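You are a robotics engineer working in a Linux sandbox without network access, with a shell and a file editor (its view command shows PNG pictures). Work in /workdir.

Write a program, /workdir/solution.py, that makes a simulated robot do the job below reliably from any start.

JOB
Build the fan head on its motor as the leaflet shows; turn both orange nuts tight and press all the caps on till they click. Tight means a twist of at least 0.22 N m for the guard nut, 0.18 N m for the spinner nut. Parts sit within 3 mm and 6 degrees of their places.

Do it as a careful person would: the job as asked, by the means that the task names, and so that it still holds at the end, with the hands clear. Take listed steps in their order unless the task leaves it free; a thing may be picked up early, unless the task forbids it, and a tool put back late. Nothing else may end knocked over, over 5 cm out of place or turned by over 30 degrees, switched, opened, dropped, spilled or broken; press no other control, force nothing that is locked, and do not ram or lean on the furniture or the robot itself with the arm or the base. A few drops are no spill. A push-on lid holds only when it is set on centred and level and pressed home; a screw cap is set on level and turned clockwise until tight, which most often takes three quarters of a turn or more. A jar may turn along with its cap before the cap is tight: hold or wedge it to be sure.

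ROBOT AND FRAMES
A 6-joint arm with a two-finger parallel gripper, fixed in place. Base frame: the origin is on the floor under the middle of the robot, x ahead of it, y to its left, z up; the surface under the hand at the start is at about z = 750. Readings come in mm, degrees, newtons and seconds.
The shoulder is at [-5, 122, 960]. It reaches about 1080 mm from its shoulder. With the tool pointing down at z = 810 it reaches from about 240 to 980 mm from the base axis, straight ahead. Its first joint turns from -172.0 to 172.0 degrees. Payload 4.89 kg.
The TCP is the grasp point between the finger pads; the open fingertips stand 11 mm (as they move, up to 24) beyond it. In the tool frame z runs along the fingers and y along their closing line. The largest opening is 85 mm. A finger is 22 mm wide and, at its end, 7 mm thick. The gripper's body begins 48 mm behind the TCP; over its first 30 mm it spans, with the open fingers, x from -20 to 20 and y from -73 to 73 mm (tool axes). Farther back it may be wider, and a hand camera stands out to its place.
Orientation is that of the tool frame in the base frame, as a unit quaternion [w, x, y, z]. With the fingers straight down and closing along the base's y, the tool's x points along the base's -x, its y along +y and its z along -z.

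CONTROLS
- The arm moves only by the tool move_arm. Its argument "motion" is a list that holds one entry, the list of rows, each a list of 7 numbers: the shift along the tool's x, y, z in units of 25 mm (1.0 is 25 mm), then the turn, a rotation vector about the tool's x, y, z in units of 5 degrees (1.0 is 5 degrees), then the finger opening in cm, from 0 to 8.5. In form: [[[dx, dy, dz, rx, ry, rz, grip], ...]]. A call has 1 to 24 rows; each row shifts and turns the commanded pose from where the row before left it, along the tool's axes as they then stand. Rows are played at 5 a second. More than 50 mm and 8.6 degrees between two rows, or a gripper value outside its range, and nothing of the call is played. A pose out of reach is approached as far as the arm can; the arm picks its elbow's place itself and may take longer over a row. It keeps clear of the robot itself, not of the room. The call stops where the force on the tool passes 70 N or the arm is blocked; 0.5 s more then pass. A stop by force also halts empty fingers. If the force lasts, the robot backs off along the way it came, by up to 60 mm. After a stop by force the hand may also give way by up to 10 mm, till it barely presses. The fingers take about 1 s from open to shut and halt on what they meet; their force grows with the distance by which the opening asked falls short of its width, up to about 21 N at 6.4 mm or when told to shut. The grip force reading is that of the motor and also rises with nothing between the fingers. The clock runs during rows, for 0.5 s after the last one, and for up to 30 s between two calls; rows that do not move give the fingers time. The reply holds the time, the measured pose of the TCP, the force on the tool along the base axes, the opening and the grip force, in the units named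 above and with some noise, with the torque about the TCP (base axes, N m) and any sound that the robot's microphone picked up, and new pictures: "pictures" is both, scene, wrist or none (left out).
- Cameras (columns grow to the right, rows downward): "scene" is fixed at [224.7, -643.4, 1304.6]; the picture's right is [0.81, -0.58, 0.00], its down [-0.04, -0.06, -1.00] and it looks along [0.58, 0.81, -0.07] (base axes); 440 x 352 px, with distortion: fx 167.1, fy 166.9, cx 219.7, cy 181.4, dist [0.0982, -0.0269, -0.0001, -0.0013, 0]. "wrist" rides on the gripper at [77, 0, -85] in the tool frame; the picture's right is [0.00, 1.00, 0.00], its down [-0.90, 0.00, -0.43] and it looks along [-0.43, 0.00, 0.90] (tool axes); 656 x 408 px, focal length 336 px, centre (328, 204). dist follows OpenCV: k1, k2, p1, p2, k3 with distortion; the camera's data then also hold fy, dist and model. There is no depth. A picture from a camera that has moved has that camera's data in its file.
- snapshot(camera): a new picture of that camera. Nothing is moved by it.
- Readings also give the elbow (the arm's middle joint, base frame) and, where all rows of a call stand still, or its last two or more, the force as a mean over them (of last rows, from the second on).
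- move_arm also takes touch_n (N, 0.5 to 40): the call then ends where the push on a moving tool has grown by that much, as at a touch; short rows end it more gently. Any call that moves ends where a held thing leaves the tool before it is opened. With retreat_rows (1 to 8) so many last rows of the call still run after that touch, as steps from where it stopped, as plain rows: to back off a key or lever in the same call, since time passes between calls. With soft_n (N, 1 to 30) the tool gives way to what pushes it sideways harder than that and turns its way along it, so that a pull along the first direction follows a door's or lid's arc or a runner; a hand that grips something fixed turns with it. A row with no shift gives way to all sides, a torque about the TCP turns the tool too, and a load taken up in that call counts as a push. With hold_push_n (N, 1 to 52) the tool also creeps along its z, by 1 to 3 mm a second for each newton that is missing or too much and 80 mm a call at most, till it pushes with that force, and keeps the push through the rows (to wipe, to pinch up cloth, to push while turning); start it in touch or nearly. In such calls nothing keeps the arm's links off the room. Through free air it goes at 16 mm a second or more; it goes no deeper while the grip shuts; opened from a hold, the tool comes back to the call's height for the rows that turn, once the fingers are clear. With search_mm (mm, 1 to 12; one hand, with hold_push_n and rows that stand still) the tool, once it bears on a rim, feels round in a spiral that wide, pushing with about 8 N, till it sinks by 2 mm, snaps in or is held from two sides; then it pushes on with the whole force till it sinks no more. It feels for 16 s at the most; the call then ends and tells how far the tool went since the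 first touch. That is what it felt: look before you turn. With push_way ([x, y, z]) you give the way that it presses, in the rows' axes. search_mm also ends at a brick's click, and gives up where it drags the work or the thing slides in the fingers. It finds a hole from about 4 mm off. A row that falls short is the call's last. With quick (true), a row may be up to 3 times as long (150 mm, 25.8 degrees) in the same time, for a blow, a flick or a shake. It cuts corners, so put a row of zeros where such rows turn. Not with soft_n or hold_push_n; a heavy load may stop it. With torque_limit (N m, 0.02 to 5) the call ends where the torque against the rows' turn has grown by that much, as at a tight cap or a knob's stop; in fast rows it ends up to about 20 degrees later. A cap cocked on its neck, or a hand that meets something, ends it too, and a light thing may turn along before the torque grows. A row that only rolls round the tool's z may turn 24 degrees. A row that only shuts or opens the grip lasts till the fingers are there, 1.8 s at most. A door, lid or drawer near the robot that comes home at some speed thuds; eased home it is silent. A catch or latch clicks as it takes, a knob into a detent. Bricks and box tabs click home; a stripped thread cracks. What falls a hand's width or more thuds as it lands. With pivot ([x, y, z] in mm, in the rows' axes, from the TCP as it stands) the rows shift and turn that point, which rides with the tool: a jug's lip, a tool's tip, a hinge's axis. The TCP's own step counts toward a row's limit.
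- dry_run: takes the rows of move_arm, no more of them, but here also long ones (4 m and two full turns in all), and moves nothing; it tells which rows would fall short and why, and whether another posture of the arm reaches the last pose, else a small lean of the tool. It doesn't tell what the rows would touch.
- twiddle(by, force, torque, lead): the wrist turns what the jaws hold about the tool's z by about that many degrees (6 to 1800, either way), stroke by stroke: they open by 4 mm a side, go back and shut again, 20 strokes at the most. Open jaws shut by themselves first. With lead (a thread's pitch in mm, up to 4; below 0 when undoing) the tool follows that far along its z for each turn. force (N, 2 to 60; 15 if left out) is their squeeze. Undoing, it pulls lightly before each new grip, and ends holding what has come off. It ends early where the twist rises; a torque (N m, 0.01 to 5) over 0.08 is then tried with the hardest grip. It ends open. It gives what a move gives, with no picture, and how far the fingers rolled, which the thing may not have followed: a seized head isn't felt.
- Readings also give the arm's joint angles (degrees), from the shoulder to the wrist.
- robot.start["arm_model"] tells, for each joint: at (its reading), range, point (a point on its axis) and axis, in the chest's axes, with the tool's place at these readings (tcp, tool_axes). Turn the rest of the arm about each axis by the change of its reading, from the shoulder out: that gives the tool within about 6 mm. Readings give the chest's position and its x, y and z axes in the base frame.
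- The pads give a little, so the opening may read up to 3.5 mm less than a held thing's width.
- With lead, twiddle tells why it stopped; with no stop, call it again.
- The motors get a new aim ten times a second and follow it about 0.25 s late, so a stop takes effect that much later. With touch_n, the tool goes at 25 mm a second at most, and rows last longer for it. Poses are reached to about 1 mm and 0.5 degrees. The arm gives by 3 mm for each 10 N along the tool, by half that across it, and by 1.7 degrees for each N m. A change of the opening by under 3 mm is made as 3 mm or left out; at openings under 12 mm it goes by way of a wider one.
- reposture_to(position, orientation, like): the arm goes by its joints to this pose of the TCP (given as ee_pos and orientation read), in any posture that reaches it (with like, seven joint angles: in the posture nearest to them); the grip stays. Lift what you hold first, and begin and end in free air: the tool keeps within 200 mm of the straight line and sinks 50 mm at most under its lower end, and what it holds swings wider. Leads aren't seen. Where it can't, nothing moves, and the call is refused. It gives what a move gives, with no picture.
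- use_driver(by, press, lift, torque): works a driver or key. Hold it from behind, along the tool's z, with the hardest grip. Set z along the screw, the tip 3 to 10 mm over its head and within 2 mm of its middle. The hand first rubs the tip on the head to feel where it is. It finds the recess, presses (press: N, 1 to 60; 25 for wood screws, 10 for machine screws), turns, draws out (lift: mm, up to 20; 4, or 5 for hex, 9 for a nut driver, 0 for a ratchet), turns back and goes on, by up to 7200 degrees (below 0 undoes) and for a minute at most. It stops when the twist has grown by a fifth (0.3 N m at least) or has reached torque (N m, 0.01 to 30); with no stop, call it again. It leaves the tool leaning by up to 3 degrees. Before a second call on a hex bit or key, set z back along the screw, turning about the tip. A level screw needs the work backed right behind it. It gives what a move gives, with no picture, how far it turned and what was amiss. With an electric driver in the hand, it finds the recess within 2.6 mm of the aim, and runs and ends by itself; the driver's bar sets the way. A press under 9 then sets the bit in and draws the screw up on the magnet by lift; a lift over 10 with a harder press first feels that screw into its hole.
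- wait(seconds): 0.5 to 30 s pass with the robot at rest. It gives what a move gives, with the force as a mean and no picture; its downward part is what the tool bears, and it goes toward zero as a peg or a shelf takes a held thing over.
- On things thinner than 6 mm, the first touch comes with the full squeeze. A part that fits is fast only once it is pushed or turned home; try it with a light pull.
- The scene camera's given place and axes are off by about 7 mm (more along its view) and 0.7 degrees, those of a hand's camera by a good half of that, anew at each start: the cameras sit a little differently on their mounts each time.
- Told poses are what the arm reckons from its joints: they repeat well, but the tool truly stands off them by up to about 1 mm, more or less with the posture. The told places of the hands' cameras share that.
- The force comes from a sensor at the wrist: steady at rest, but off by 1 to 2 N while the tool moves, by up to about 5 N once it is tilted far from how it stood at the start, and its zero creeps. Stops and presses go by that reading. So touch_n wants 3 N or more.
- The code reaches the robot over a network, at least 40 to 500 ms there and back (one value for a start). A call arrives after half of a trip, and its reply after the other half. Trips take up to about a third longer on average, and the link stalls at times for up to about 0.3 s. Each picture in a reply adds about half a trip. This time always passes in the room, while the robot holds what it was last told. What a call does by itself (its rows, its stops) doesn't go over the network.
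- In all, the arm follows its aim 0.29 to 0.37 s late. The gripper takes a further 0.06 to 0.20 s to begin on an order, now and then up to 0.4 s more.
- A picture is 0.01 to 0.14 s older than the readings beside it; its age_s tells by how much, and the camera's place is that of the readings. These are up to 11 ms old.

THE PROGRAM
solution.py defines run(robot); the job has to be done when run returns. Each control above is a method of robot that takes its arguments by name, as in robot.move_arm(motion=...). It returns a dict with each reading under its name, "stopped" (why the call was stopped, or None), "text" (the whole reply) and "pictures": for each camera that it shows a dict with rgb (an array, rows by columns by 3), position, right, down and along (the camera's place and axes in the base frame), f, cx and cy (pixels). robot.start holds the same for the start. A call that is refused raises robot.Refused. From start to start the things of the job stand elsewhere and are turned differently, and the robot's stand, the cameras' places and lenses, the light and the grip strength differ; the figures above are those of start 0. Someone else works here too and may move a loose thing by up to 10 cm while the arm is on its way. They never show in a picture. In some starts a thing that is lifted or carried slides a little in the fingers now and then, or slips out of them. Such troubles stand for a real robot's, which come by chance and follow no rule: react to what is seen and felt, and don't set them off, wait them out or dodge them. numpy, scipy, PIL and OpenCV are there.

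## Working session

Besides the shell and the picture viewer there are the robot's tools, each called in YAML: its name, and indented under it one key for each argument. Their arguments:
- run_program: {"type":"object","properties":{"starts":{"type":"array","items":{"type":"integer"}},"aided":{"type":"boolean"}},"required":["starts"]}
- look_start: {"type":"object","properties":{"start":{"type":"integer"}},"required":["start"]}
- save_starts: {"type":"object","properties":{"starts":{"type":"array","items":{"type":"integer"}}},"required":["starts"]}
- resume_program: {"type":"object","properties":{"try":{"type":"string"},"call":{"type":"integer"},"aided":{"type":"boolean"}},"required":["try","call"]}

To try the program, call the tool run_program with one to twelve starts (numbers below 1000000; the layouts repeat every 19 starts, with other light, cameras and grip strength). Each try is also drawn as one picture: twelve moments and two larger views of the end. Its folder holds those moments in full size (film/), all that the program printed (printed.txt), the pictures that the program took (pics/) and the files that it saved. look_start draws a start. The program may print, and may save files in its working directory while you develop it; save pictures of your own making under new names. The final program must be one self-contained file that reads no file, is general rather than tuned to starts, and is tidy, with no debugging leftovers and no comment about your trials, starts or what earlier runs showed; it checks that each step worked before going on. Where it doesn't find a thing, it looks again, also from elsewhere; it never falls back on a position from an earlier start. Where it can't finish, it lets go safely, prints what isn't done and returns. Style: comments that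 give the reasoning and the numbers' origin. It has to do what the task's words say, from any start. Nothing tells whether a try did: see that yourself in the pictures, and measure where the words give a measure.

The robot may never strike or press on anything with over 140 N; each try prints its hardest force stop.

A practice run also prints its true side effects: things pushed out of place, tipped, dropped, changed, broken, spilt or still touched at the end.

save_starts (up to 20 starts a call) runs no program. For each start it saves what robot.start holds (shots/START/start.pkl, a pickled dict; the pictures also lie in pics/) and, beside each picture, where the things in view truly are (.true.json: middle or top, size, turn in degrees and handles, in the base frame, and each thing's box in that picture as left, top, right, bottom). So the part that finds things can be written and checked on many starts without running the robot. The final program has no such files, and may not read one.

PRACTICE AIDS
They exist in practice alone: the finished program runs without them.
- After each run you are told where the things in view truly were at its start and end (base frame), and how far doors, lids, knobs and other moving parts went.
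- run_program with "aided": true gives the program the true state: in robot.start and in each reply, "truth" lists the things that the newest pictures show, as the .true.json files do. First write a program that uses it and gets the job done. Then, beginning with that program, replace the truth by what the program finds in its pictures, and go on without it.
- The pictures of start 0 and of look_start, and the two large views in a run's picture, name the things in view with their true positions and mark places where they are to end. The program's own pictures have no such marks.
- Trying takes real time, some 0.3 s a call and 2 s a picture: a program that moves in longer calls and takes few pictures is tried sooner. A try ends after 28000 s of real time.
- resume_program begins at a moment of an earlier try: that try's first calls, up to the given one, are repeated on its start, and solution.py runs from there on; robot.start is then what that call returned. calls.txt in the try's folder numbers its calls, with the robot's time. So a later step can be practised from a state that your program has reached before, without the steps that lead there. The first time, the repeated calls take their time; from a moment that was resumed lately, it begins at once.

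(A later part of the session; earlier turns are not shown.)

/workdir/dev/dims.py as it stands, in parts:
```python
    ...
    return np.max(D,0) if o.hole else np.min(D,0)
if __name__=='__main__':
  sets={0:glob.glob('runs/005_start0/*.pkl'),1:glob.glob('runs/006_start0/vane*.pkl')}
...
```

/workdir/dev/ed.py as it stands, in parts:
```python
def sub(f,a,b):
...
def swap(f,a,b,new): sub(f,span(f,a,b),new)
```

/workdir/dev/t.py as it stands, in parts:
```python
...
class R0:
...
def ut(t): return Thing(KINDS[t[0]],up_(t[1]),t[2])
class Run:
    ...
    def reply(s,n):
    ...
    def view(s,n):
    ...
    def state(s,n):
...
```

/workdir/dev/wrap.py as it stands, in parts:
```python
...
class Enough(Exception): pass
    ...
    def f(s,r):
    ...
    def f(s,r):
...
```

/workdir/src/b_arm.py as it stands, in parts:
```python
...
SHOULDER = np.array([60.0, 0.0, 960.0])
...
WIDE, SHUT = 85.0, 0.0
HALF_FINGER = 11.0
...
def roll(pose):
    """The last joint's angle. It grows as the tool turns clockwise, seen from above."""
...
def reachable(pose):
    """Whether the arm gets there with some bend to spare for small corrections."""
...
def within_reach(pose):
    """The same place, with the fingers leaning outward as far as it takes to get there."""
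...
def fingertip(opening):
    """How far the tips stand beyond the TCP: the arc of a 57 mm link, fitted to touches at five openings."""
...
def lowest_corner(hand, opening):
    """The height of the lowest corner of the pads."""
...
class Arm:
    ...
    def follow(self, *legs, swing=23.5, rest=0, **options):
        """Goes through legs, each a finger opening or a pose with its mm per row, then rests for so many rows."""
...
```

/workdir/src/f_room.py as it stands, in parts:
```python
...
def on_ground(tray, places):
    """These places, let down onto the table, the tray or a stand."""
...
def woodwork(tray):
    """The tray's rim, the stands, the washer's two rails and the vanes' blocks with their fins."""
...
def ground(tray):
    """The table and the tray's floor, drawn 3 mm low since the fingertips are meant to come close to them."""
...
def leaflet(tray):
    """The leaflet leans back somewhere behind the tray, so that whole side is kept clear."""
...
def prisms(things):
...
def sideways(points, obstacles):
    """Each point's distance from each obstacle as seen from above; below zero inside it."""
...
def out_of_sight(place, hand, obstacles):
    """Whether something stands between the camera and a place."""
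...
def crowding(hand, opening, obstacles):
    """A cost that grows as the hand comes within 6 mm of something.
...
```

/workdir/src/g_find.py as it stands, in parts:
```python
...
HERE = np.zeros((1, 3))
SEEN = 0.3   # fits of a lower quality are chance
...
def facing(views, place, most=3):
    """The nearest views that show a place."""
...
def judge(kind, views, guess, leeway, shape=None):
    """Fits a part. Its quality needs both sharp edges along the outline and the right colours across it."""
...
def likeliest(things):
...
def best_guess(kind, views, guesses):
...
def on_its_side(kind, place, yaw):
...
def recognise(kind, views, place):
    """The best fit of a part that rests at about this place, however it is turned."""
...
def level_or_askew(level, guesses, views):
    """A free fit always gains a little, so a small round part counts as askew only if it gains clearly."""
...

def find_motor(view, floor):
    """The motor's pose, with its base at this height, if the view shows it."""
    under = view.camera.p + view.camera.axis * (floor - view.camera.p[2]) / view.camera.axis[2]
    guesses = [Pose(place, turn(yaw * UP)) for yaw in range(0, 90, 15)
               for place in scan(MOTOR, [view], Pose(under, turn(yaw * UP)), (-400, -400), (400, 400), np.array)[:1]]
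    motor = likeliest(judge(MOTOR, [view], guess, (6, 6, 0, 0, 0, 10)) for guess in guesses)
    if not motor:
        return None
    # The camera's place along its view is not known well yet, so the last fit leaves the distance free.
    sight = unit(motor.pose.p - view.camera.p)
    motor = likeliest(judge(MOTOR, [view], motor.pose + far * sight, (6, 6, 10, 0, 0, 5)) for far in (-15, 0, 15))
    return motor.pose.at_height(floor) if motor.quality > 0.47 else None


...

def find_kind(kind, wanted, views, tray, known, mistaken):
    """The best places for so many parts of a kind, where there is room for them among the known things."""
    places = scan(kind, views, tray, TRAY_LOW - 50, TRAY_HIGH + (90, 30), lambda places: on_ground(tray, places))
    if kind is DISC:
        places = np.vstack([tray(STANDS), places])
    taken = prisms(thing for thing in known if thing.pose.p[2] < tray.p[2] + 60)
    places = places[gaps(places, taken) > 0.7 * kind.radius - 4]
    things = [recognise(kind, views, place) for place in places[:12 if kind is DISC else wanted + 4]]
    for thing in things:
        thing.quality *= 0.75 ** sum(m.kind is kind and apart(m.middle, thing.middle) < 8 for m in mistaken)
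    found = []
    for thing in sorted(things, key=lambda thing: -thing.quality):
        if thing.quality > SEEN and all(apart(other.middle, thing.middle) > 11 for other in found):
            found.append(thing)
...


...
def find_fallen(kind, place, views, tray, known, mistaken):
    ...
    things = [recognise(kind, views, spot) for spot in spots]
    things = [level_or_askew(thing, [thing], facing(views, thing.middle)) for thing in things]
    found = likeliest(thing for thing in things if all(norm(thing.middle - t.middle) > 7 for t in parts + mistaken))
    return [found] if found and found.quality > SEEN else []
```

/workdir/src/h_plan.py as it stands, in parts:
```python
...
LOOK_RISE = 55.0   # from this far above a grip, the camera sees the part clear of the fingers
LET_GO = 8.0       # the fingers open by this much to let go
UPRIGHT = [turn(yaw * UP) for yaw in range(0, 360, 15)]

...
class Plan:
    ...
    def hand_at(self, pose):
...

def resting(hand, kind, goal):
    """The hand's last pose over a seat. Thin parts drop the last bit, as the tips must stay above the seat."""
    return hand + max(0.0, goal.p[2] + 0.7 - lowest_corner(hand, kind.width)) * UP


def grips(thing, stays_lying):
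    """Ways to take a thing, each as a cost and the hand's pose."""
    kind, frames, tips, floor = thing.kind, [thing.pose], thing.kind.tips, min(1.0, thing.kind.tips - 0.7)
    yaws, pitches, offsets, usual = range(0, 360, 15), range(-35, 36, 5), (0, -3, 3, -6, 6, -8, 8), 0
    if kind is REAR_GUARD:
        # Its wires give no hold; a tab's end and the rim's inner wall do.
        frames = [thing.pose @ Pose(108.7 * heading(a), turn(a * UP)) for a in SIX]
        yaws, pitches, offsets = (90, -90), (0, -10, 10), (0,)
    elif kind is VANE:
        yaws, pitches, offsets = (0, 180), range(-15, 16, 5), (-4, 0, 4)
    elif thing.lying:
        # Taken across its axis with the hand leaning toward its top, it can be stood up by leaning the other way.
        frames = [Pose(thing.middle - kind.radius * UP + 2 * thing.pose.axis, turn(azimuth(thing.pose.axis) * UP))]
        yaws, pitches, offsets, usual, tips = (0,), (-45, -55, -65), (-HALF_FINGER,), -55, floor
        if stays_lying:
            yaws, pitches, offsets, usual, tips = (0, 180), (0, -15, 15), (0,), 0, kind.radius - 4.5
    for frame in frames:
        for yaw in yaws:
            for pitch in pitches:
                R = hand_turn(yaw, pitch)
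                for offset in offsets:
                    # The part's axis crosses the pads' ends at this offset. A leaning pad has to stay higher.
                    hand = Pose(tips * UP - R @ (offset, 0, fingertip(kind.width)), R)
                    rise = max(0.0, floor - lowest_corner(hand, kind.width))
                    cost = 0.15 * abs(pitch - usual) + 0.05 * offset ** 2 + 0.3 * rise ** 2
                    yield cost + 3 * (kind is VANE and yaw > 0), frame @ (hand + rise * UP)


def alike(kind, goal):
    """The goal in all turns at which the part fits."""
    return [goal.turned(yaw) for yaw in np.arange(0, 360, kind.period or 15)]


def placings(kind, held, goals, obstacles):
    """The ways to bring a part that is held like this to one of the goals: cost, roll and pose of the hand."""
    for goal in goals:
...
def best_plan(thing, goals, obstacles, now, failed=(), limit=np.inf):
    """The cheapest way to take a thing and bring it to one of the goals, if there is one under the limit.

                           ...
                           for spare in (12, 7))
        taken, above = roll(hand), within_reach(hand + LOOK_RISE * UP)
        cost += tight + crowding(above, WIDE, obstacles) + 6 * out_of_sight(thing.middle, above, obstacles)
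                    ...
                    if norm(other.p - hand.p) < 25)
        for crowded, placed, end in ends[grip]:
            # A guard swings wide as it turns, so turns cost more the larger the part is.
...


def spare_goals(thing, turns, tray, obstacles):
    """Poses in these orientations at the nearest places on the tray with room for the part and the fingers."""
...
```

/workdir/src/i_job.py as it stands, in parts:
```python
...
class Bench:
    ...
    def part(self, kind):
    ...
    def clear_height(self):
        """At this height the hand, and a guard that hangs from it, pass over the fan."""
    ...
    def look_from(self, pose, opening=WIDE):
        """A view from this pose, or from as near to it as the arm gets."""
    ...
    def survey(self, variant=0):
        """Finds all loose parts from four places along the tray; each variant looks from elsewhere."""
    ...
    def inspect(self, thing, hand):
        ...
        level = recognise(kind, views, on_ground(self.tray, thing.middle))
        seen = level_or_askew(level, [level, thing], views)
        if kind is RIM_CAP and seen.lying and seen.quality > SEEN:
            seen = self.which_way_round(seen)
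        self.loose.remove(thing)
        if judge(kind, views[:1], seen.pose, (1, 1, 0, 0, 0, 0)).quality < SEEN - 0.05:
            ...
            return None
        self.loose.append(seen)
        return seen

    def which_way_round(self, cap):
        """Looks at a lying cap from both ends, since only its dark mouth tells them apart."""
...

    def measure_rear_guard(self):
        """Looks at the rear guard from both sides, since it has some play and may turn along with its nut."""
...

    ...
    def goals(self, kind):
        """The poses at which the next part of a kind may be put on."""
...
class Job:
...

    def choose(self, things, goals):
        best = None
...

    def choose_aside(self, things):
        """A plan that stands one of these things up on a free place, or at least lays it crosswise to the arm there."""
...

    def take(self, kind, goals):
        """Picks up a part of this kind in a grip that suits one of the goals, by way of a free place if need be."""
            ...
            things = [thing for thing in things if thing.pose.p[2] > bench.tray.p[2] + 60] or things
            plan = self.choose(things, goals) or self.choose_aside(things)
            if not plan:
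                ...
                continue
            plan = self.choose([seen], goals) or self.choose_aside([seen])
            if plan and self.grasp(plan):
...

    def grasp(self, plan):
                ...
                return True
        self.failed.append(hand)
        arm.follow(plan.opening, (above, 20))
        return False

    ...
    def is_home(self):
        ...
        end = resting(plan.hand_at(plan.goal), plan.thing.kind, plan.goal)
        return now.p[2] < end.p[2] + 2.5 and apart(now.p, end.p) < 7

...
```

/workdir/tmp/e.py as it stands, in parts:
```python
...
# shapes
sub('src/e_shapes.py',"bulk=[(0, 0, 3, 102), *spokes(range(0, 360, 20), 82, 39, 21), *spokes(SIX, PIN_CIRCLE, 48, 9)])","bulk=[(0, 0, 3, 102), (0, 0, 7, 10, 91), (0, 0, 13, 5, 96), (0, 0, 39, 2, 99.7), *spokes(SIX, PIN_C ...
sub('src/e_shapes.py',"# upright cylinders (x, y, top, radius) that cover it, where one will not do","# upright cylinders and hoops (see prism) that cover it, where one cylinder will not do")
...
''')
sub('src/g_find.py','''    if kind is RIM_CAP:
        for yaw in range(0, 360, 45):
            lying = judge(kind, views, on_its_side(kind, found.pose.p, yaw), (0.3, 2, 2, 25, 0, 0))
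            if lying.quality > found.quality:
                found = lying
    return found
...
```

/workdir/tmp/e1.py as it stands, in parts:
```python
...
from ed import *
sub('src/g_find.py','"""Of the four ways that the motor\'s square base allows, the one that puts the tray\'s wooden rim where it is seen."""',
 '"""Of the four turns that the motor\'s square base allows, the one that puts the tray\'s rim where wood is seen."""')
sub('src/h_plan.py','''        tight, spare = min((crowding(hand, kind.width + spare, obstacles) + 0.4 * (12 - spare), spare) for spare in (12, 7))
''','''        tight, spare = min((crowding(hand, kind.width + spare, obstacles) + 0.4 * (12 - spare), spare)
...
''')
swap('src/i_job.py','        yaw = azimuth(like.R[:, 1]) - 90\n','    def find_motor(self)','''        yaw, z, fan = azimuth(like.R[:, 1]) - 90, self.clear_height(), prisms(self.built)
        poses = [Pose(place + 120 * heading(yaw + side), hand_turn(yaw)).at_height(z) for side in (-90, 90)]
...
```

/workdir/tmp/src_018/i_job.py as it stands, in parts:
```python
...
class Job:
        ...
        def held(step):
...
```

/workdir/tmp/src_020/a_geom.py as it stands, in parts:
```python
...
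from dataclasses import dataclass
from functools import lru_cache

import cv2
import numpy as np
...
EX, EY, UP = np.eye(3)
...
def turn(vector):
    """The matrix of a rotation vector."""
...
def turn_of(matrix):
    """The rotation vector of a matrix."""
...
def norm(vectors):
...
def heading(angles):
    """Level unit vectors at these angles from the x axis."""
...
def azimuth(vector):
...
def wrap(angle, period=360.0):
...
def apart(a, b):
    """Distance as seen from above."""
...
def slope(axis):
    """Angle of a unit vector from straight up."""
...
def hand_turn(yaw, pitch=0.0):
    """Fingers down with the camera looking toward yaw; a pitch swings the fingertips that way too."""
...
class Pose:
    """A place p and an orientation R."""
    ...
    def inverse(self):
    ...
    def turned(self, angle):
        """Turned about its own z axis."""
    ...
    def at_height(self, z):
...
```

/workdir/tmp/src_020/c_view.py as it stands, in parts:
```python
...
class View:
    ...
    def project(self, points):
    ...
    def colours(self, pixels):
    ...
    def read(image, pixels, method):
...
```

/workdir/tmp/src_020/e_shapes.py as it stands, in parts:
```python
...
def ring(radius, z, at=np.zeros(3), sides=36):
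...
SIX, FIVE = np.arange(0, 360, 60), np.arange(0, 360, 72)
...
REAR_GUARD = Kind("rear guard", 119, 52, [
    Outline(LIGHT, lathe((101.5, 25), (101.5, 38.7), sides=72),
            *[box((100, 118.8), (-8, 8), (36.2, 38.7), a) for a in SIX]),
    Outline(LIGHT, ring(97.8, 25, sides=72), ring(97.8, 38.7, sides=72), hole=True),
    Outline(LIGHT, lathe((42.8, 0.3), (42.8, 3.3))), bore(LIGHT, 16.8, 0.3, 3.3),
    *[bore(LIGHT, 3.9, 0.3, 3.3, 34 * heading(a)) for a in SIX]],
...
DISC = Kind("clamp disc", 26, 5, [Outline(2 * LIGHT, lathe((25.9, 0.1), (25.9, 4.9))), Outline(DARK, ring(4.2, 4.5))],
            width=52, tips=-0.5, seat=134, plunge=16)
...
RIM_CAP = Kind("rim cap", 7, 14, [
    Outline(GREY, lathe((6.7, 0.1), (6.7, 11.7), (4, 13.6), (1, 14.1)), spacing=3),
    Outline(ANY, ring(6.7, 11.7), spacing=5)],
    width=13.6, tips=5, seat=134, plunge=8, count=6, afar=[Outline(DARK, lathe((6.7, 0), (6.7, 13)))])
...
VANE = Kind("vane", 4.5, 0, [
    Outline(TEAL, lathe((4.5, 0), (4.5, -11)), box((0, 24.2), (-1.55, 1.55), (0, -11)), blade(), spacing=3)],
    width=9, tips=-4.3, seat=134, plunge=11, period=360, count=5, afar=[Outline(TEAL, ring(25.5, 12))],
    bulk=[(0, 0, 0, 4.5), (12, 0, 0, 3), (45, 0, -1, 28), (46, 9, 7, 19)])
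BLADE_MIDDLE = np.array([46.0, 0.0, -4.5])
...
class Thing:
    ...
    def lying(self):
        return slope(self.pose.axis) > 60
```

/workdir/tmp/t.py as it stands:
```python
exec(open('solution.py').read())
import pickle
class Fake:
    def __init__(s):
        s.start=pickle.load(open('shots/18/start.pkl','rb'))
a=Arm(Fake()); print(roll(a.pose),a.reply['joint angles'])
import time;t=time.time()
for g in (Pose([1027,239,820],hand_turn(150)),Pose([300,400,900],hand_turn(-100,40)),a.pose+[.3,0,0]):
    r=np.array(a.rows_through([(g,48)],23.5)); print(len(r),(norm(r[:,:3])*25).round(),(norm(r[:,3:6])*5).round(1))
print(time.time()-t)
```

View /workdir/tmp/m.png

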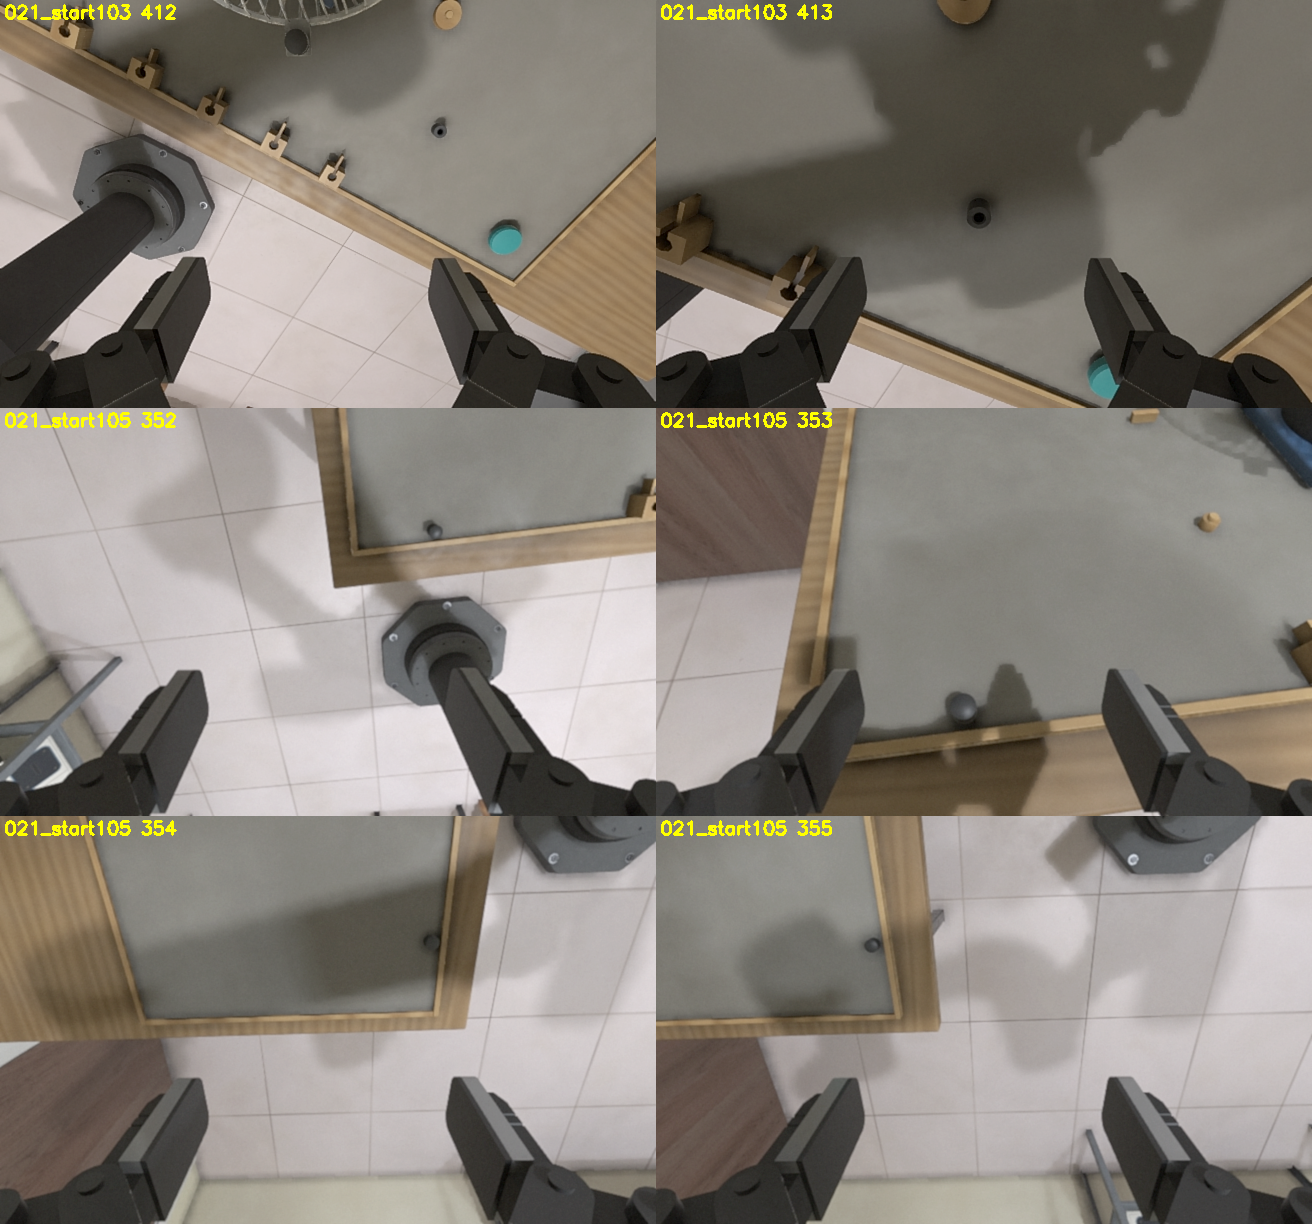

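```bash
cd /workdir && cat > dev/tmouth.py <<'EOF'
exec(open('/workdir/dev/t.py').read())
FLIP=Pose(14*UP,turn(180*EX))
def dark(v,pose,r=2.0):
    best=9
    for s in [np.zeros(3),*ring(1.2,0,sides=6)]:
        a,b=(v.colours(v.project(pose(ring(q,0,s)))).mean() for q in (r,5.3))
        best=min(best,(a+3)/(b+3))
    return best
rows=[];Q={}
for d in sorted(glob.glob('/workdir/runs/01[789]_*')+glob.glob('/workdir/runs/021_*')):
    if not os.path.exists(d+'/log.pk'): continue
    r=Run(d.split('/')[-1])
    for ev in r.log['ev']:
        if ev[1]!='inspect': continue
        n=ev[0]; t=ut(ev[2]); rep=r.log['calls'][n]
        T=[x for k in (n,n-1) for x in r.log['calls'][k].get('truth') or [] if x['name'].endswith(t.kind.name)]
        m=t.pose([33.5,0,-5]) if t.kind is VANE else t.middle
        x=min(T,key=lambda x:norm(np.array(x['centre'])-m),default=None)
        ok=x is not None and norm(np.array(x['centre'])-m)<8
        Q.setdefault((t.kind.name,bool(ok)),[]).append(round(t.quality,2))
        if t.kind is not RIM_CAP or n not in r.pics or n-1 not in r.pics: continue
        vs=[r.view(n-1),r.view(n)]
        if t.lying: ds=[min(dark(v,t.pose),dark(v,t.pose@FLIP)) for v in vs]; ds+= [dark(v,p) for v in vs for p in (t.pose,t.pose@FLIP) if (v.camera.p-p.p)@p.axis<0]
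        else: ds=[dark(v,t.pose@FLIP) for v in vs]
        rows.append((r.name,n,t.lying,ok and x['tilt'],round(t.quality,2),np.round(ds,2)))
up=[x for x in rows if not x[2] and x[3] is not False and x[3]<30]
print(len(up),'standing: lowest',sorted((round(float(x[5][1]),2),round(float(x[5][0]),2)) for x in up)[:12])
for x in rows:
    if x[2] or x[3] is False or x[3]>=30: print(x)
for k in sorted(Q): print(k,len(Q[k]),sorted(Q[k])[:10] if k[1] else sorted(Q[k]))
EOF
python dev/tmouth.py
```

```text
245 standing: lowest [(0.57, 0.79), (0.63, 0.72), (0.63, 0.76), (0.63, 0.84), (0.64, 0.64), (0.64, 0.77), (0.64, 0.77), (0.64, 0.79), (0.65, 0.7), (0.65, 0.73), (0.65, 0.94), (0.66, 0.66)]
('017_start13', 331, np.True_, 87, 0.68, array([0.88, 0.5 , 0.95, 0.5 ], dtype=float32))
('017_start3', 334, np.True_, 88, 0.66, array([0.87, 0.58, 0.87, 0.58], dtype=float32))
('017_start3', 342, np.True_, 88, 0.65, array([0.84, 0.6 , 0.84, 0.6 ], dtype=float32))
('017_start5', 350, np.True_, 88, 0.65, array([0.9 , 0.63, 0.9 , 0.63], dtype=float32))
('017_start5', 358, np.True_, 88, 0.66, array([0.94, 0.74, 0.95, 0.74], dtype=float32))
('017_start5', 378, np.True_, 88, 0.62, array([0.9 , 0.52, 0.9 , 0.52], dtype=float32))
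('017_start9', 328, np.True_, 87, 0.58, array([0.8 , 0.65, 0.8 , 0.65], dtype=float32))
('018_start3', 327, np.True_, 88, 0.68, array([0.62, 0.83, 0.62, 0.83], dtype=float32))
('018_start3', 340, np.True_, 88, 0.5, array([0.71, 0.51, 0.71, 0.51], dtype=float32))
('018_start5', 395, np.True_, 88, 0.67, array([0.63, 0.91, 0.63, 1.06], dtype=float32))
('018_start5', 408, np.True_, 90, 0.58, array([0.49, 0.71, 0.49, 0.71], dtype=float32))
('019_start100', 344, np.True_, 88, 0.66, array([0.75, 0.91, 0.75, 1.  ], dtype=float32))
('019_start100', 358, np.True_, 87, 0.51, array([0.72, 0.69, 0.72, 0.69], dtype=float32))
('019_start104', 328, np.True_, 87, 0.66, array([0.72, 0.9 , 0.72, 0.9 ], dtype=float32))
('019_start108', 331, np.True_, 87, 0.71, array([0.75, 0.79, 0.75, 0.79], dtype=float32))
('019_start11', 374, np.True_, 90, 0.52, array([0.41, 0.76, 0.41, 0.76], dtype=float32))
('021_start103', 413, np.False_, 180, 0.61, array([0.27, 0.15], dtype=float32))
('021_start103', 423, np.False_, 180, 0.65, array([0.27, 0.19], dtype=float32))
('021_start103', 455, np.False_, 180, 0.59, array([0.34, 0.23], dtype=float32))
('021_start103', 494, np.True_, np.False_, 0.53, array([0.88, 0.69, 0.88, 0.69], dtype=float32))
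('021_start103', 502, np.True_, 87, 0.57, array([0.57, 0.73, 0.57, 0.8 ], dtype=float32))
('021_start105', 355, np.True_, 0, 0.44, array([1.  , 0.8 , 1.04, 0.85], dtype=float32))
('021_start105', 390, np.True_, 88, 0.5, array([0.75, 0.77, 0.75, 0.82], dtype=float32))
('021_start105', 403, np.True_, 87, 0.48, array([0.7 , 0.72, 0.7 , 0.72], dtype=float32))
('clamp disc', False) 7 [0.26, 0.27, 0.28, 0.28, 0.29, 0.29, 0.31]
('clamp disc', True) 42 [0.62, 0.62, 0.63, 0.64, 0.65, 0.65, 0.66, 0.66, 0.66, 0.67]
('drive collar', True) 46 [0.58, 0.61, 0.62, 0.62, 0.62, 0.63, 0.63, 0.63, 0.63, 0.64]
('front guard', True) 43 [0.64, 0.64, 0.64, 0.68, 0.71, 0.71, 0.72, 0.72, 0.72, 0.73]
('guard nut', True) 55 [0.59, 0.59, 0.6, 0.6, 0.6, 0.61, 0.61, 0.61, 0.62, 0.62]
('guard washer', True) 43 [0.48, 0.48, 0.48, 0.48, 0.5, 0.51, 0.51, 0.51, 0.52, 0.52]
('hub cap', False) 2 [0.71, 0.75]
('hub cap', True) 35 [0.6, 0.65, 0.67, 0.68, 0.69, 0.69, 0.7, 0.7, 0.71, 0.71]
('rear guard', True) 44 [0.59, 0.68, 0.7, 0.73, 0.74, 0.75, 0.75, 0.75, 0.75, 0.75]
('rim cap', False) 3 [0.53, 0.66, 0.72]
('rim cap', True) 266 [0.43, 0.44, 0.44, 0.45, 0.46, 0.47, 0.47, 0.48, 0.48, 0.48]
('spinner nut', True) 67 [0.61, 0.64, 0.65, 0.65, 0.65, 0.66, 0.67, 0.68, 0.68, 0.69]
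('vane', True) 236 [0.68, 0.68, 0.68, 0.68, 0.68, 0.68, 0.69, 0.69, 0.69, 0.69]
('vane hub', True) 54 [0.58, 0.59, 0.62, 0.62, 0.62, 0.63, 0.63, 0.63, 0.64, 0.65]
```

```bash
cd /workdir && cat > dev/tly.py <<'EOF'
exec(open('/workdir/dev/t.py').read())
C=[('017_start13',331),('017_start3',334),('017_start5',358),('017_start9',328),('018_start3',340),('018_start5',408),('019_start100',358),('019_start11',374),('021_start103',502),('021_start105',355),('021_start105',390),('021_start105',403)]
for name,n in C:
    r=Run(name); t=[ut(e[2]) for e in r.log['ev'] if e[1]=='inspect' and e[0]==n][0]
    vs=[r.view(k) for k in (n-2,n-3,n-1,n)]
    out=[]
    for views in (vs[:2],vs):
        place=on_ground(r.tray,t.middle)
        st=judge(RIM_CAP,views,best_guess(RIM_CAP,views,[Pose(place)]),(4,4,.3,0,0,0))
        ly=likeliest(judge(RIM_CAP,views,on_its_side(RIM_CAP,st.pose.p,y),(0.3,2,2,25,0,0)) for y in range(0,360,45))
        out+=[round(st.quality,2),round(ly.quality,2)]
    ends=[v.colours(v.project(t.pose(ring(2.5,z)))).mean() for z in (0,14) for v in vs[2:] if ((v.camera.p-t.middle)@t.pose.axis<0)==(z==0)]
    print(name,n,np.array(out),np.round(ends))
EOF
python dev/tly.py
```

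```text
017_start13 331 [0.63 0.71 0.68 0.73] [21. 33.]
017_start3 334 [0.63 0.71 0.64 0.69] [ 9. 32.]
017_start5 358 [0.58 0.71 0.59 0.71] [26. 30.]
017_start9 328 [0.57 0.64 0.6  0.66] [11. 47.]
018_start3 340 [0.5  0.5  0.55 0.53] [ 7. 28.]
018_start5 408 [0.53 0.58 0.54 0.59] [ 7. 24.]
019_start100 358 [0.51 0.51 0.48 0.51] [14. 22.]
019_start11 374 [0.46 0.45 0.55 0.58] [15. 41.]
021_start103 502 [0.47 0.58 0.54 0.61] [20. 24.]
021_start105 355 [0.56 0.46 0.55 0.47] [29. 43.]
021_start105 390 [0.5  0.5  0.49 0.47] [16. 37.]
021_start105 403 [0.46 0.48 0.53 0.51] [31. 38.]
```

```bash
cd /workdir && grep -h "grasp plan" runs/01[89]_*/printed.txt runs/021_*/printed.txt | awk '{c=$6; ok=($0~/=> True/); b=int(c/3)*3; n[b]++; s[b]+=ok} END{for(b in n) print b,n[b],s[b]}' | sort -n | tr '\n' ';'; echo; grep -h -B1 "search  *=> True" runs/01[789]_*/printed.txt runs/021_*/printed.txt | grep -o "first touch: \[[^]]*\]" | sed 's/first touch: //' | tr '\n' ' '
cat > dev/tvane.py <<'EOF'
exec(open('/workdir/dev/t.py').read())
r=Run('021_start117'); loose,built=r.state(181); tray=r.tray
v0=[t for t in loose if t.kind is VANE][0]; loose.remove(v0)
obs=np.array(ground(tray)+woodwork(tray)+leaflet(tray)+prisms(loose+built))
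low=np.array(woodwork(tray)[4:]+prisms(loose+built[:1]))
def tight(t,yaws,offs,rolls,pitches):
    best=np.inf
    for ro in rolls:
      for y in yaws:
        for back in (0,180):
          for p in pitches:
            R=turn(ro*EX)@hand_turn(y+back,p)
            for o in offs:
                o=o*(-1 if back==0 else 1)
                h=Pose(VANE.tips*UP-R@(o,0,fingertip(9)),R); h=t.pose@(h+max(0,-5-lowest_corner(h,9))*UP)
                if reachable(h+15*UP): best=min(best,crowding(h,16,obs))
    return best
sets=dict(narrow=((0,),(-4,0,4),(0,),(-15,0,15)),yaw=((0,-30,30),(7,),(0,),(-15,0,15)),yaw45=((0,-25,25,-45,45),(8,),(0,),(0,)),roll=((0,-30,30),(7,),(0,20,-20),(0,)))
print({k:round(tight(v0,*s),1) for k,s in sets.items()})
rng=np.random.default_rng(0); res=[]
while len(res)<500:
    p=tray([rng.uniform(-300,300),rng.uniform(-215,0),3])
    t=Thing(VANE,Pose(p,turn(rng.uniform(0,360)*UP)@turn(5*EY)@turn(-20*EX))@Pose(-BLADE_MIDDLE))
    if sideways(p[None],low).min()<26 or sideways(t.pose([[0,0,0],[12,0,0]]),low).min()<4.5: continue
    res.append([apart(t.pose.p,tray.p)]+[tight(t,*s) for s in sets.values()])
res=np.array(res); print('under guard',(res[:,0]<135).mean()); a=res[res[:,0]>=135]
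for i,k in enumerate(sets): print(k,(np.minimum(a[:,1],a[:,i+1])>9).mean(), (np.minimum(res[:,1],res[:,i+1])>9).mean())
bad=a[np.minimum(a[:,1],a[:,4])>9]; print(np.sort(bad[:,0]).round())
EOF
python dev/tvane.py
```

```text
0 330 325;3 218 213;6 149 148;9 10 8;12 3 1;15 2 0;18 2 0;21 1 1;24 1 1;27 1 0;30 2 0;36 1 0;39 3 0;42 3 0;48 2 0;51 2 0;
[-9.6, 2.7, -9.0] [-0.1, -1.0, -31.6] [-1.5, 0.0, -6.5] [0.0, -0.1, -5.1] [0.2, -0.3, -36.6] [0.3, -0.8, -9.7] [-2.3, 1.7, -3.8] [-0.4, -1.2, 0.0] [0.7, -2.3, -5.1] [-1.0, -0.4, -5.0] [-0.6, 1.5, -13.3] [0.7, -0.6, -9.3] [-0.9, -0.7, 0.0] [-0.2, 0.0, -28.4] [-0.2, -0.3, -6.3] [-0.2, -1.8, -2.8] [0.1, -0.3, -23.2] [0.3, -0.4, -31.5] [-0.3, -0.4, -14.9] [-0.9, -0.9, 0.0] [1.2, -1.0, -9.7] [-3.9, 0.6, -5.3] [-0.1, 0.0, -3.0] [-0.9, 0.7, -13.9] [0.2, -0.7, -8.5] [0.0, -0.2, -19.1] [-2.1, -3.3, -4.2] [-6.8, 0.3, -8.5] [-2.9, 1.0, 0.2] [-2.2, 1.3, -4.4] [-0.9, -2.3, 0.0] [0.4, -1.6, -4.9] [-0.4, -0.1, -36.3] [-0.5, -0.6, -2.5] [-0.6, -2.7, -9.6] [-0.1, 0.3, -0.1] [-1.7, 0.9, -4.6] [0.3, 0.2, -33.7] [1.4, -1.4, -3.6] [0.0, -1.6, -3.8] {'narrow': np.float64(10.2), 'yaw': np.float64(0.4), 'yaw45': 0.0, 'roll': np.float64(0.4)}
under guard 0.186
narrow 0.12530712530712532 0.264
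yaw 0.08845208845208845 0.228
yaw45 0.09828009828009827 0.238
roll 0.07862407862407862 0.214
[135. 136. 137. 139. 139. 141. 143. 146. 146. 152. 153. 153. 154. 159. 163. 164. 178. 187. 188. 190. 192. 193. 199. 200. 217. 232. 241. 258. 260. 260. 306. 321.]
```

```bash
cd /workdir && cat > dev/tq.py <<'EOF'
exec(open('/workdir/dev/t.py').read())
Q={}
for d in sorted(glob.glob('/workdir/runs/01[789]_*')+glob.glob('/workdir/runs/021_*')):
    if not os.path.exists(d+'/log.pk'): continue
    r=Run(d.split('/')[-1])
    for ev in r.log['ev']:
        if ev[1]!='inspect': continue
        n=ev[0]; t=ut(ev[2])
        if t.kind is RIM_CAP and t.lying: n-=2
        if n not in r.pics: continue
        T=[x for k in (n,n-1) for x in r.log['calls'][k].get('truth') or [] if x['name'].endswith(t.kind.name)]
        m=t.pose([33.5,0,-5]) if t.kind is VANE else t.middle
        ok=any(norm(np.array(x['centre'])-m)<8 for x in T)
        Q.setdefault((t.kind.name,ok),[]).append(round(float(judge(t.kind,[r.view(n)],t.pose,(1,1,0,0,0,0)).quality),2))
for k in sorted(Q): print(k,len(Q[k]),sorted(Q[k])[:10])
EOF
python dev/tq.py
```

```text
('clamp disc', False) 7 [0.25, 0.28, 0.29, 0.32, 0.32, 0.32, 0.33]
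('clamp disc', True) 42 [0.52, 0.52, 0.53, 0.6, 0.61, 0.61, 0.63, 0.63, 0.64, 0.65]
('drive collar', True) 46 [0.55, 0.58, 0.58, 0.59, 0.59, 0.59, 0.6, 0.6, 0.61, 0.62]
('front guard', True) 43 [0.59, 0.63, 0.63, 0.64, 0.67, 0.67, 0.67, 0.68, 0.68, 0.7]
('guard nut', True) 55 [0.54, 0.55, 0.56, 0.57, 0.57, 0.58, 0.59, 0.6, 0.61, 0.61]
('guard washer', True) 43 [0.41, 0.42, 0.43, 0.44, 0.44, 0.45, 0.45, 0.46, 0.46, 0.46]
('hub cap', False) 2 [0.7, 0.75]
('hub cap', True) 35 [0.66, 0.66, 0.67, 0.67, 0.69, 0.69, 0.7, 0.71, 0.72, 0.72]
('rear guard', True) 44 [0.63, 0.66, 0.67, 0.67, 0.68, 0.68, 0.68, 0.69, 0.69, 0.69]
('rim cap', False) 3 [0.52, 0.6, 0.66]
('rim cap', True) 266 [0.33, 0.33, 0.35, 0.35, 0.35, 0.36, 0.37, 0.38, 0.38, 0.39]
('spinner nut', True) 67 [0.63, 0.65, 0.66, 0.67, 0.67, 0.68, 0.68, 0.68, 0.68, 0.68]
('vane', True) 236 [0.66, 0.67, 0.67, 0.67, 0.67, 0.67, 0.67, 0.68, 0.68, 0.68]
('vane hub', True) 54 [0.59, 0.6, 0.6, 0.61, 0.61, 0.61, 0.62, 0.62, 0.62, 0.62]
```

```bash
cd /workdir && cp -r src tmp/src_021 && cat > tmp/e2.py <<'EOF'
import sys; sys.path.insert(0,'dev')
from ed import *
sub('src/a_geom.py','from functools import lru_cache\n','from functools import lru_cache\nfrom itertools import product\n')
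sub('src/e_shapes.py','''        return slope(self.pose.axis) > 60
''','''        return 60 < slope(self.pose.axis) < 135

    @property
    def upside_down(self):
        return slope(self.pose.axis) >= 135
''')
swap('src/h_plan.py','def resting(','def alike(','''def resting(hand, kind, goal):
    """The hand's last pose over a seat. Thin parts drop the last bit, as the tips must stay above the seat."""
    seat = goal.p[2] - kind.radius * Thing(kind, goal).lying
    return hand + max(0.0, seat + 0.7 - lowest_corner(hand, kind.width)) * UP


def grips(thing, stays_lying):
    """Ways to take a thing, each as a cost and the hand's pose."""
    kind, all_round = thing.kind, range(0, 360, 15)
    floor = min(1.0, kind.tips - 0.7)

    def family(frame, yaws, pitches, offsets, tips=kind.tips, usual=0, extra=0.0):
        for yaw, pitch, offset in product(yaws, pitches, offsets):
            # The frame's axis crosses the pads' ends at this offset. A leaning pad has to stay higher.
            R = hand_turn(yaw, pitch)
            hand = Pose(tips * UP - R @ (offset, 0, fingertip(kind.width)), R)
            rise = max(0.0, floor - lowest_corner(hand, kind.width))
            yield extra + 0.15 * abs(pitch - usual) + 0.05 * offset ** 2 + 0.3 * rise ** 2, frame @ (hand + rise * UP)

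    if kind is REAR_GUARD:
        # Its wires give no hold; a tab's end and the rim's inner wall do.
        for angle in SIX:
            yield from family(thing.pose.turned(angle) @ Pose(108.7 * EX), (90, -90), (0, -10, 10), [0])
    elif kind is VANE:
        for yaw, back, extra in ((0, -7, 0), (180, 7, 3)):
            yield from family(thing.pose, [yaw], range(-15, 16, 5), (-4, 0, 4), extra=extra)
            # With the peg at their very edge, the pads may also stand askew to the stem.
            yield from family(thing.pose, (yaw, yaw - 30, yaw + 30), (0, -15, 15), [back], extra=extra + 8)
    elif thing.upside_down:
        # Taken with the hand leaning one way, it can be laid down by leaning the other way.
        yield from family(Pose(thing.middle - kind.height / 2 * UP), all_round, (-45, -55), [-4], floor, -55)
    elif thing.lying:
        # In the same way it can be stood up, if the hand first leans toward its top.
        frame = Pose(thing.middle - kind.radius * UP + 2 * thing.pose.axis, turn(azimuth(thing.pose.axis) * UP))
        if stays_lying:
            yield from family(frame, (0, 180), (0, -15, 15), [0], kind.radius - 4.5)
        else:
            yield from family(frame, [0], (-45, -55, -65), [-HALF_FINGER], floor, -55)
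    else:
        yield from family(thing.pose, all_round, range(-35, 36, 5), (0, -3, 3, -6, 6, -8, 8))


''')
sub('src/h_plan.py','UPRIGHT = [','CRAMPED = 100.0    # the cost of a grip at which the hand is likely to touch something\nUPRIGHT = [')
swap('src/h_plan.py','        taken, above = roll(hand)','        for crowded, placed, end','''        tight += sum(6 * np.exp(-norm(turn_of(hand.R.T @ other.R) / (20, 20, 25))) for other in failed
                     if norm(other.p - hand.p) < 25)
        taken, above = roll(hand), within_reach(hand + LOOK_RISE * UP)
        cost += tight + CRAMPED * (tight > 10) + abs(taken - rolled) / 200
        cost += crowding(above, WIDE, obstacles) + 6 * out_of_sight(thing.middle, above, obstacles)
''')
sub('src/h_plan.py','def spare_goals(','''def handier_turns(thing):
    """Sets of orientations in which a thing is easier to take, the best first."""
    if thing.upside_down:
        return [[yaw @ turn(90 * EY) @ spin for yaw in UPRIGHT[::2] for spin in UPRIGHT]]
    # If it cannot be stood up where it lies, it can once it lies crosswise to the arm.
    across = azimuth(thing.middle - SHOULDER) + 90 - azimuth(thing.pose.axis)
    return [UPRIGHT, [turn(yaw * UP) @ thing.pose.R for yaw in (across, across + 180)]]


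def spare_goals(''')
swap('src/i_job.py','    def choose(self','    def take(self','''    def cheapest(self, things, goals):
        best = None
        for thing in things:
            obstacles = self.bench.obstacles(but=thing)
            best = best_plan(thing, goals, obstacles, self.arm.pose, self.failed, best.cost if best else np.inf) or best
        return best

    def choose(self, things, goals):
        """The best plan for one of these things. Without a good grip for a goal, it leads to a free place instead."""
        direct = self.cheapest(things, goals)
        if direct and direct.cost < CRAMPED:
            return direct
        for thing in things:
            for turns in handier_turns(thing):
                places = spare_goals(thing, turns, self.bench.tray, self.bench.obstacles(but=thing))
                plan = self.cheapest([thing], places)
                if plan and (plan.cost < CRAMPED or not direct):
                    plan.aside = True
                    return plan
        return direct

''')
sub('src/i_job.py','plan = self.choose(things, goals) or self.choose_aside(things)','plan = self.choose(things, goals)')
sub('src/i_job.py','plan = self.choose([seen], goals) or self.choose_aside([seen])','plan = self.choose([seen], goals)')
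sub('src/i_job.py','''        self.failed.append(hand)
        arm.follow(plan.opening, (above, 20))
''','''        gone = arm.opening < 1.5
        arm.follow(plan.opening, (above, 20))
        self.failed.append(hand)
        if gone:
            self.bench.mistaken.append(plan.thing)
            self.bench.survey()
''')
sub('src/i_job.py','apart(now.p, end.p) < 7','apart(now.p, end.p) < 5.5')
sub('src/i_job.py','''        seen = level_or_askew(level, [level, thing], views)
        if kind is RIM_CAP and seen.lying and seen.quality > SEEN:
            seen = self.which_way_round(seen)
''','''        if apart(level.middle, thing.middle) > 4:
            level = likeliest([level, recognise(kind, views, on_ground(self.tray, level.middle))])
        seen = level_or_askew(level, [level, thing], views)
''')
sub('src/i_job.py','''        self.loose.append(seen)
        return seen
''','''        if kind is RIM_CAP:
            seen.pose = self.which_way_round(seen, views[0])
        self.loose.append(seen)
        return seen
''')
swap('src/i_job.py','    def which_way_round(self','    def measure_rear_guard','''    def which_way_round(self, cap, above):
        """A cap's pose, going by its black mouth. One that lies is looked at from both ends."""
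        ways = [cap.pose, cap.pose @ Pose(RIM_CAP.height * UP, turn(180 * EX))]
        if not cap.lying:
            upright, upside_down = sorted(ways, key=lambda way: way.p[2])
            middle, edge = end_shades(above, upside_down)
            return upside_down if middle < 0.4 * edge else upright
        shades = []
        for way in ways:
            along = azimuth(way.axis)
            poses = [Pose(cap.middle - 110 * heading(along), hand_turn(along + yaw)) for yaw in (-90, 90)]
            view = self.look_from(min(poses, key=lambda pose: abs(roll(pose))).at_height(self.clear_height()))
            middle, edge = end_shades(view, way)
            shades.append(middle ** 2 / edge)
        return ways[np.argmin(shades)]

''')
sub('src/g_find.py','def find_motor(view','''def end_shades(view, cap):
    """The brightness of the middle and of the edge of a cap's end. A mouth has a fifth of its edge's."""
    shades = [[view.colours(view.project(cap(ring(radius, 0, at)))).mean() + 3 for radius in (2, 5.3)]
              for at in (*HERE, *ring(1.2, 0, sides=6))]
    return min(shades, key=lambda pair: pair[0] / pair[1])


def find_motor(view''')
sub('src/g_find.py','''def find_kind(kind''','''def doubt(things, mistaken):
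    """Lowers the quality of things in places that have been tried in vain."""
    for thing in things:
        thing.quality *= 0.75 ** sum(m.kind is thing.kind and apart(m.middle, thing.middle) < 8 for m in mistaken)
    return things


def find_kind(kind''')
sub('src/g_find.py','''    things = [recognise(kind, views, place) for place in places[:12 if kind is DISC else wanted + 4]]
    for thing in things:
        thing.quality *= 0.75 ** sum(m.kind is kind and apart(m.middle, thing.middle) < 8 for m in mistaken)
''','''    things = doubt([recognise(kind, views, place) for place in places[:12 if kind is DISC else wanted + 4]], mistaken)
''')
sub('src/g_find.py','''    things = [level_or_askew(thing, [thing], facing(views, thing.middle)) for thing in things]
    found = likeliest(thing for thing in things if all(norm(thing.middle - t.middle) > 7 for t in parts + mistaken))
''','''    things = doubt([level_or_askew(thing, [thing], facing(views, thing.middle)) for thing in things], mistaken)
    found = likeliest(thing for thing in things if all(norm(thing.middle - part.middle) > 7 for part in parts))
''')
EOF
python tmp/e2.py && awk 'length>120 {print FILENAME": "FNR": "length}' src/*.py
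cat > dev/tch.py <<'EOF'
exec(open('/workdir/dev/t.py').read())
def job(r,n):
    j=Job(R0(r.reply(n))); b=j.bench; b.mount,b.tray=r.mount,r.tray; b.loose,b.built=r.state(n); return j
def show(j,p):
    if not p: print('  None'); return
    L=j.bench.tray.inverse(); f=lambda x:f'({L(x.p).round(1)} yaw {wrap(azimuth(x.R[:,1])-90):.0f} lean {slope(-x.axis):.0f} side {np.degrees(np.arcsin(x.R[2,1])):.0f})'
    h=p.hand_at(p.goal)
    print('  cost %.1f'%p.cost,'aside',p.aside,'held',p.held.p,f(p.hand_at(p.thing.pose)),'->',f(h),'goal',L(p.goal.p),round(slope(p.goal.axis)),'drop',round(resting(h,p.thing.kind,p.goal).p[2]-h.p[2],1))
if __name__=='__main__':
  for name,n in [('021_start117',182),('021_start103',413),('021_start105',390),('021_start105',403),('021_start103',502)]:
    r=Run(name); j=job(r,n); t=[ut(e[2]) for e in r.log['ev'] if e[1]=='inspect' and e[0]==n][0]
    j.bench.loose=[x for x in j.bench.loose if x.kind is not t.kind]+[t]
    if n==413: t.pose=j.bench.which_way_round(t,r.view(n)); print(t.upside_down)
    t0=time.time(); p=j.choose([t],j.bench.goals(t.kind)); print(name,n,round(time.time()-t0,1)); show(j,p)
  C=[('017_start13',331),('017_start3',334),('017_start3',342),('017_start5',350),('017_start5',358),('017_start5',378),('017_start9',328),('018_start3',327),('018_start3',340),('018_start5',395),('018_start5',408),('019_start100',344),('019_start100',358),('019_start104',328),('019_start108',331),('019_start11',374),('021_start103',502),('021_start105',390),('021_start105',403)]
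  for name,n in C:
    r=Run(name); t=[ut(e[2]) for e in r.log['ev'] if e[1]=='inspect' and e[0]==n][0]; out=[]
    for way in (t.pose,t.pose@Pose(14*UP,turn(180*EX))):
        v=min((r.view(n),r.view(n-1)),key=lambda v:(v.camera.p-way.p)@way.axis); m,e=end_shades(v,way); out.append(m*m/e)
    print(round(out[0]/out[1],2),end=' ')
EOF
python dev/tch.py
```

```text
021_start117 182 0.2
  cost 36.9 aside False held [-5.97 -0.   19.71] ([ 161.2 -202.4   35.1] yaw 74 lean 34 side -10) -> ([  0.4 -15.1 154.6] yaw -102 lean 15 side 0) goal [  0.79 -15.69 134.  ] 0 drop 5.7
True
021_start103 413 0.4
  cost 10.7 aside True held [ 1.69  0.   17.85] ([ 221.5 -110.7   25.4] yaw -105 lean 45 side 0) -> ([ 210.3 -112.8   20.5] yaw 30 lean 45 side -0) goal [ 213.21 -101.77    6.7 ] 90 drop 4.3
021_start105 390 0.3
  cost 0.8 aside True held [-9.    0.   19.04] ([-355.4 -175.5   26. ] yaw 52 lean 0 side 0) -> ([-341.8 -170.9   25.7] yaw -19 lean 0 side 0) goal [-333.67 -167.02    6.7 ] 90 drop 0.0
021_start105 403 0.0
  cost 7.4 aside False held [-0.92  0.   27.47] ([-350.8 -178.5   23.5] yaw 170 lean 55 side 0) -> ([ -59.7 -113.2  156. ] yaw 31 lean 35 side -0) goal [-55.57 -97.24 134.  ] 0 drop 4.3
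021_start103 502 0.1
  cost 7.6 aside False held [-0.92  0.   27.47] ([ -75.3 -134.9   23.5] yaw -136 lean 55 side 0) -> ([ -67.7 -107.   156. ] yaw -0 lean 35 side 0) goal [-56.01 -95.33 134.  ] 0 drop 4.3
0.3 0.2 0.19 0.36 0.54 0.23 0.2 0.25 0.23 0.26 0.19 0.4 0.69 0.14 0.59 0.2 0.58 0.43 0.75 
```

```bash
cd /workdir && python dev/mk.py 11 021_start117 180 && sed -n '179,183p' runs/021_start117/calls.txt | cut -c1-120
```

```text
1756 lines
179 522.2 s move_arm
180 525.8 s move_arm
181 529.2 s move_arm
182 532.0 s move_arm
183 534.9 s move_arm
```

resume_program:
  try: "021_start117"
  call: 180
  aided: true

```text
start 117: the program ran to its end; ended at 735 s after 70 calls; force stops 0; side effects: none; picture: runs/022_start117/film.png
truly, at the start (base frame, mm): rear guard middle [409.0, 716.0, 784.0], turned -15.0 degrees; guard washer middle [573.0, 658.0, 768.0], turned -45.0 degrees; drive collar middle [463.0, 548.0, 769.0], turned -45.0 degrees; vane hub middle [792.0, 438.0, 766.0], turned -45.0 degrees; fan vane middle [419.0, 482.0, 775.0], turned 45.0 degrees; fan vane middle [468.0, 433.0, 775.0], turned 45.0 degrees; fan vane middle [518.0, 383.0, 775.0], turned 45.0 degrees; fan vane middle [567.0, 334.0, 775.0], turned 45.0 degrees; fan vane middle [617.0, 284.0, 775.0], turned 45.0 degrees; clamp disc middle [735.0, 382.0, 769.0], turned -45.0 degrees; front guard middle [850.0, 274.0, 786.0], turned -15.0 degrees; guard nut middle [513.0, 598.0, 765.0], turned -45.0 degrees; spinner nut middle [684.0, 330.0, 769.0], turned -45.0 degrees; rim cap middle [576.0, 233.0, 757.0], turned 31.0 degrees; rim cap middle [239.0, 555.0, 757.0], turned 139.0 degrees; rim cap middle [694.0, 180.0, 765.0], turned 90.0 degrees
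truly, at the end (base frame, mm): rear guard middle [633.0, 498.0, 874.0], turned -45.0 degrees; guard washer middle [632.0, 498.0, 852.0], turned -60.0 degrees; vane hub middle [634.0, 499.0, 884.0], turned -62.0 degrees; fan vane middle [638.0, 548.0, 884.0], turned 86.0 degrees; fan vane middle [659.0, 456.0, 884.0], turned -58.0 degrees; fan vane middle [590.0, 522.0, 884.0], turned 151.0 degrees; fan vane middle [683.0, 506.0, 884.0], turned 7.0 degrees; fan vane middle [601.0, 461.0, 884.0], turned -130.0 degrees; clamp disc middle [633.0, 498.0, 896.0], turned -30.0 degrees; front guard middle [850.0, 274.0, 786.0], turned -15.0 degrees; guard nut middle [633.0, 498.0, 861.0], turned -49.0 degrees; spinner nut middle [684.0, 330.0, 769.0], turned -45.0 degrees; rim cap middle [239.0, 555.0, 757.0], turned 139.0 degrees; rim cap middle [310.0, 536.0, 765.0], turned -69.0 degrees; rim cap middle [229.0, 586.0, 757.0], turned 69.0 degrees; hub cap middle [774.0, 124.0, 769.0], turned -45.0 degrees
  727   check_hold  => None moved [ 0.2 -0.   0.4] turned [-0.   0.3  0. ] err [-0.3 -0.2 -0.2] tilt 0
 248    731   lower 16 => True [  0.5  -0.  135.3] goal [ -0.   0. 134.]
 250    735   check_seat clamp disc =>  <clamp disc [ -0.2   0.3 134.4] yaw 15.3 tilt 0.5 q 0.59 err [-0.2  0.8 -0.6] tilt 0>True
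 250    735 INSTALL spinner nut 12 cpu 8
enough
                                                                                                                                                                                                                                                                                                                                                                                                                                                                                                                                                                                                                                                                                                                                                                                                                                                                                                                                                                                                                                                                                                                                                                                                                                                                                                                                                                                                                                                                                                                                                                                                                                                                                                                                                                                                                                                                                                                                                                                                                                                                                built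 11 clicks 0 cpu 8 ['196:search vane False', '204:search vane False', '212:search vane False', '220:search vane False', '226:put down vane']
```

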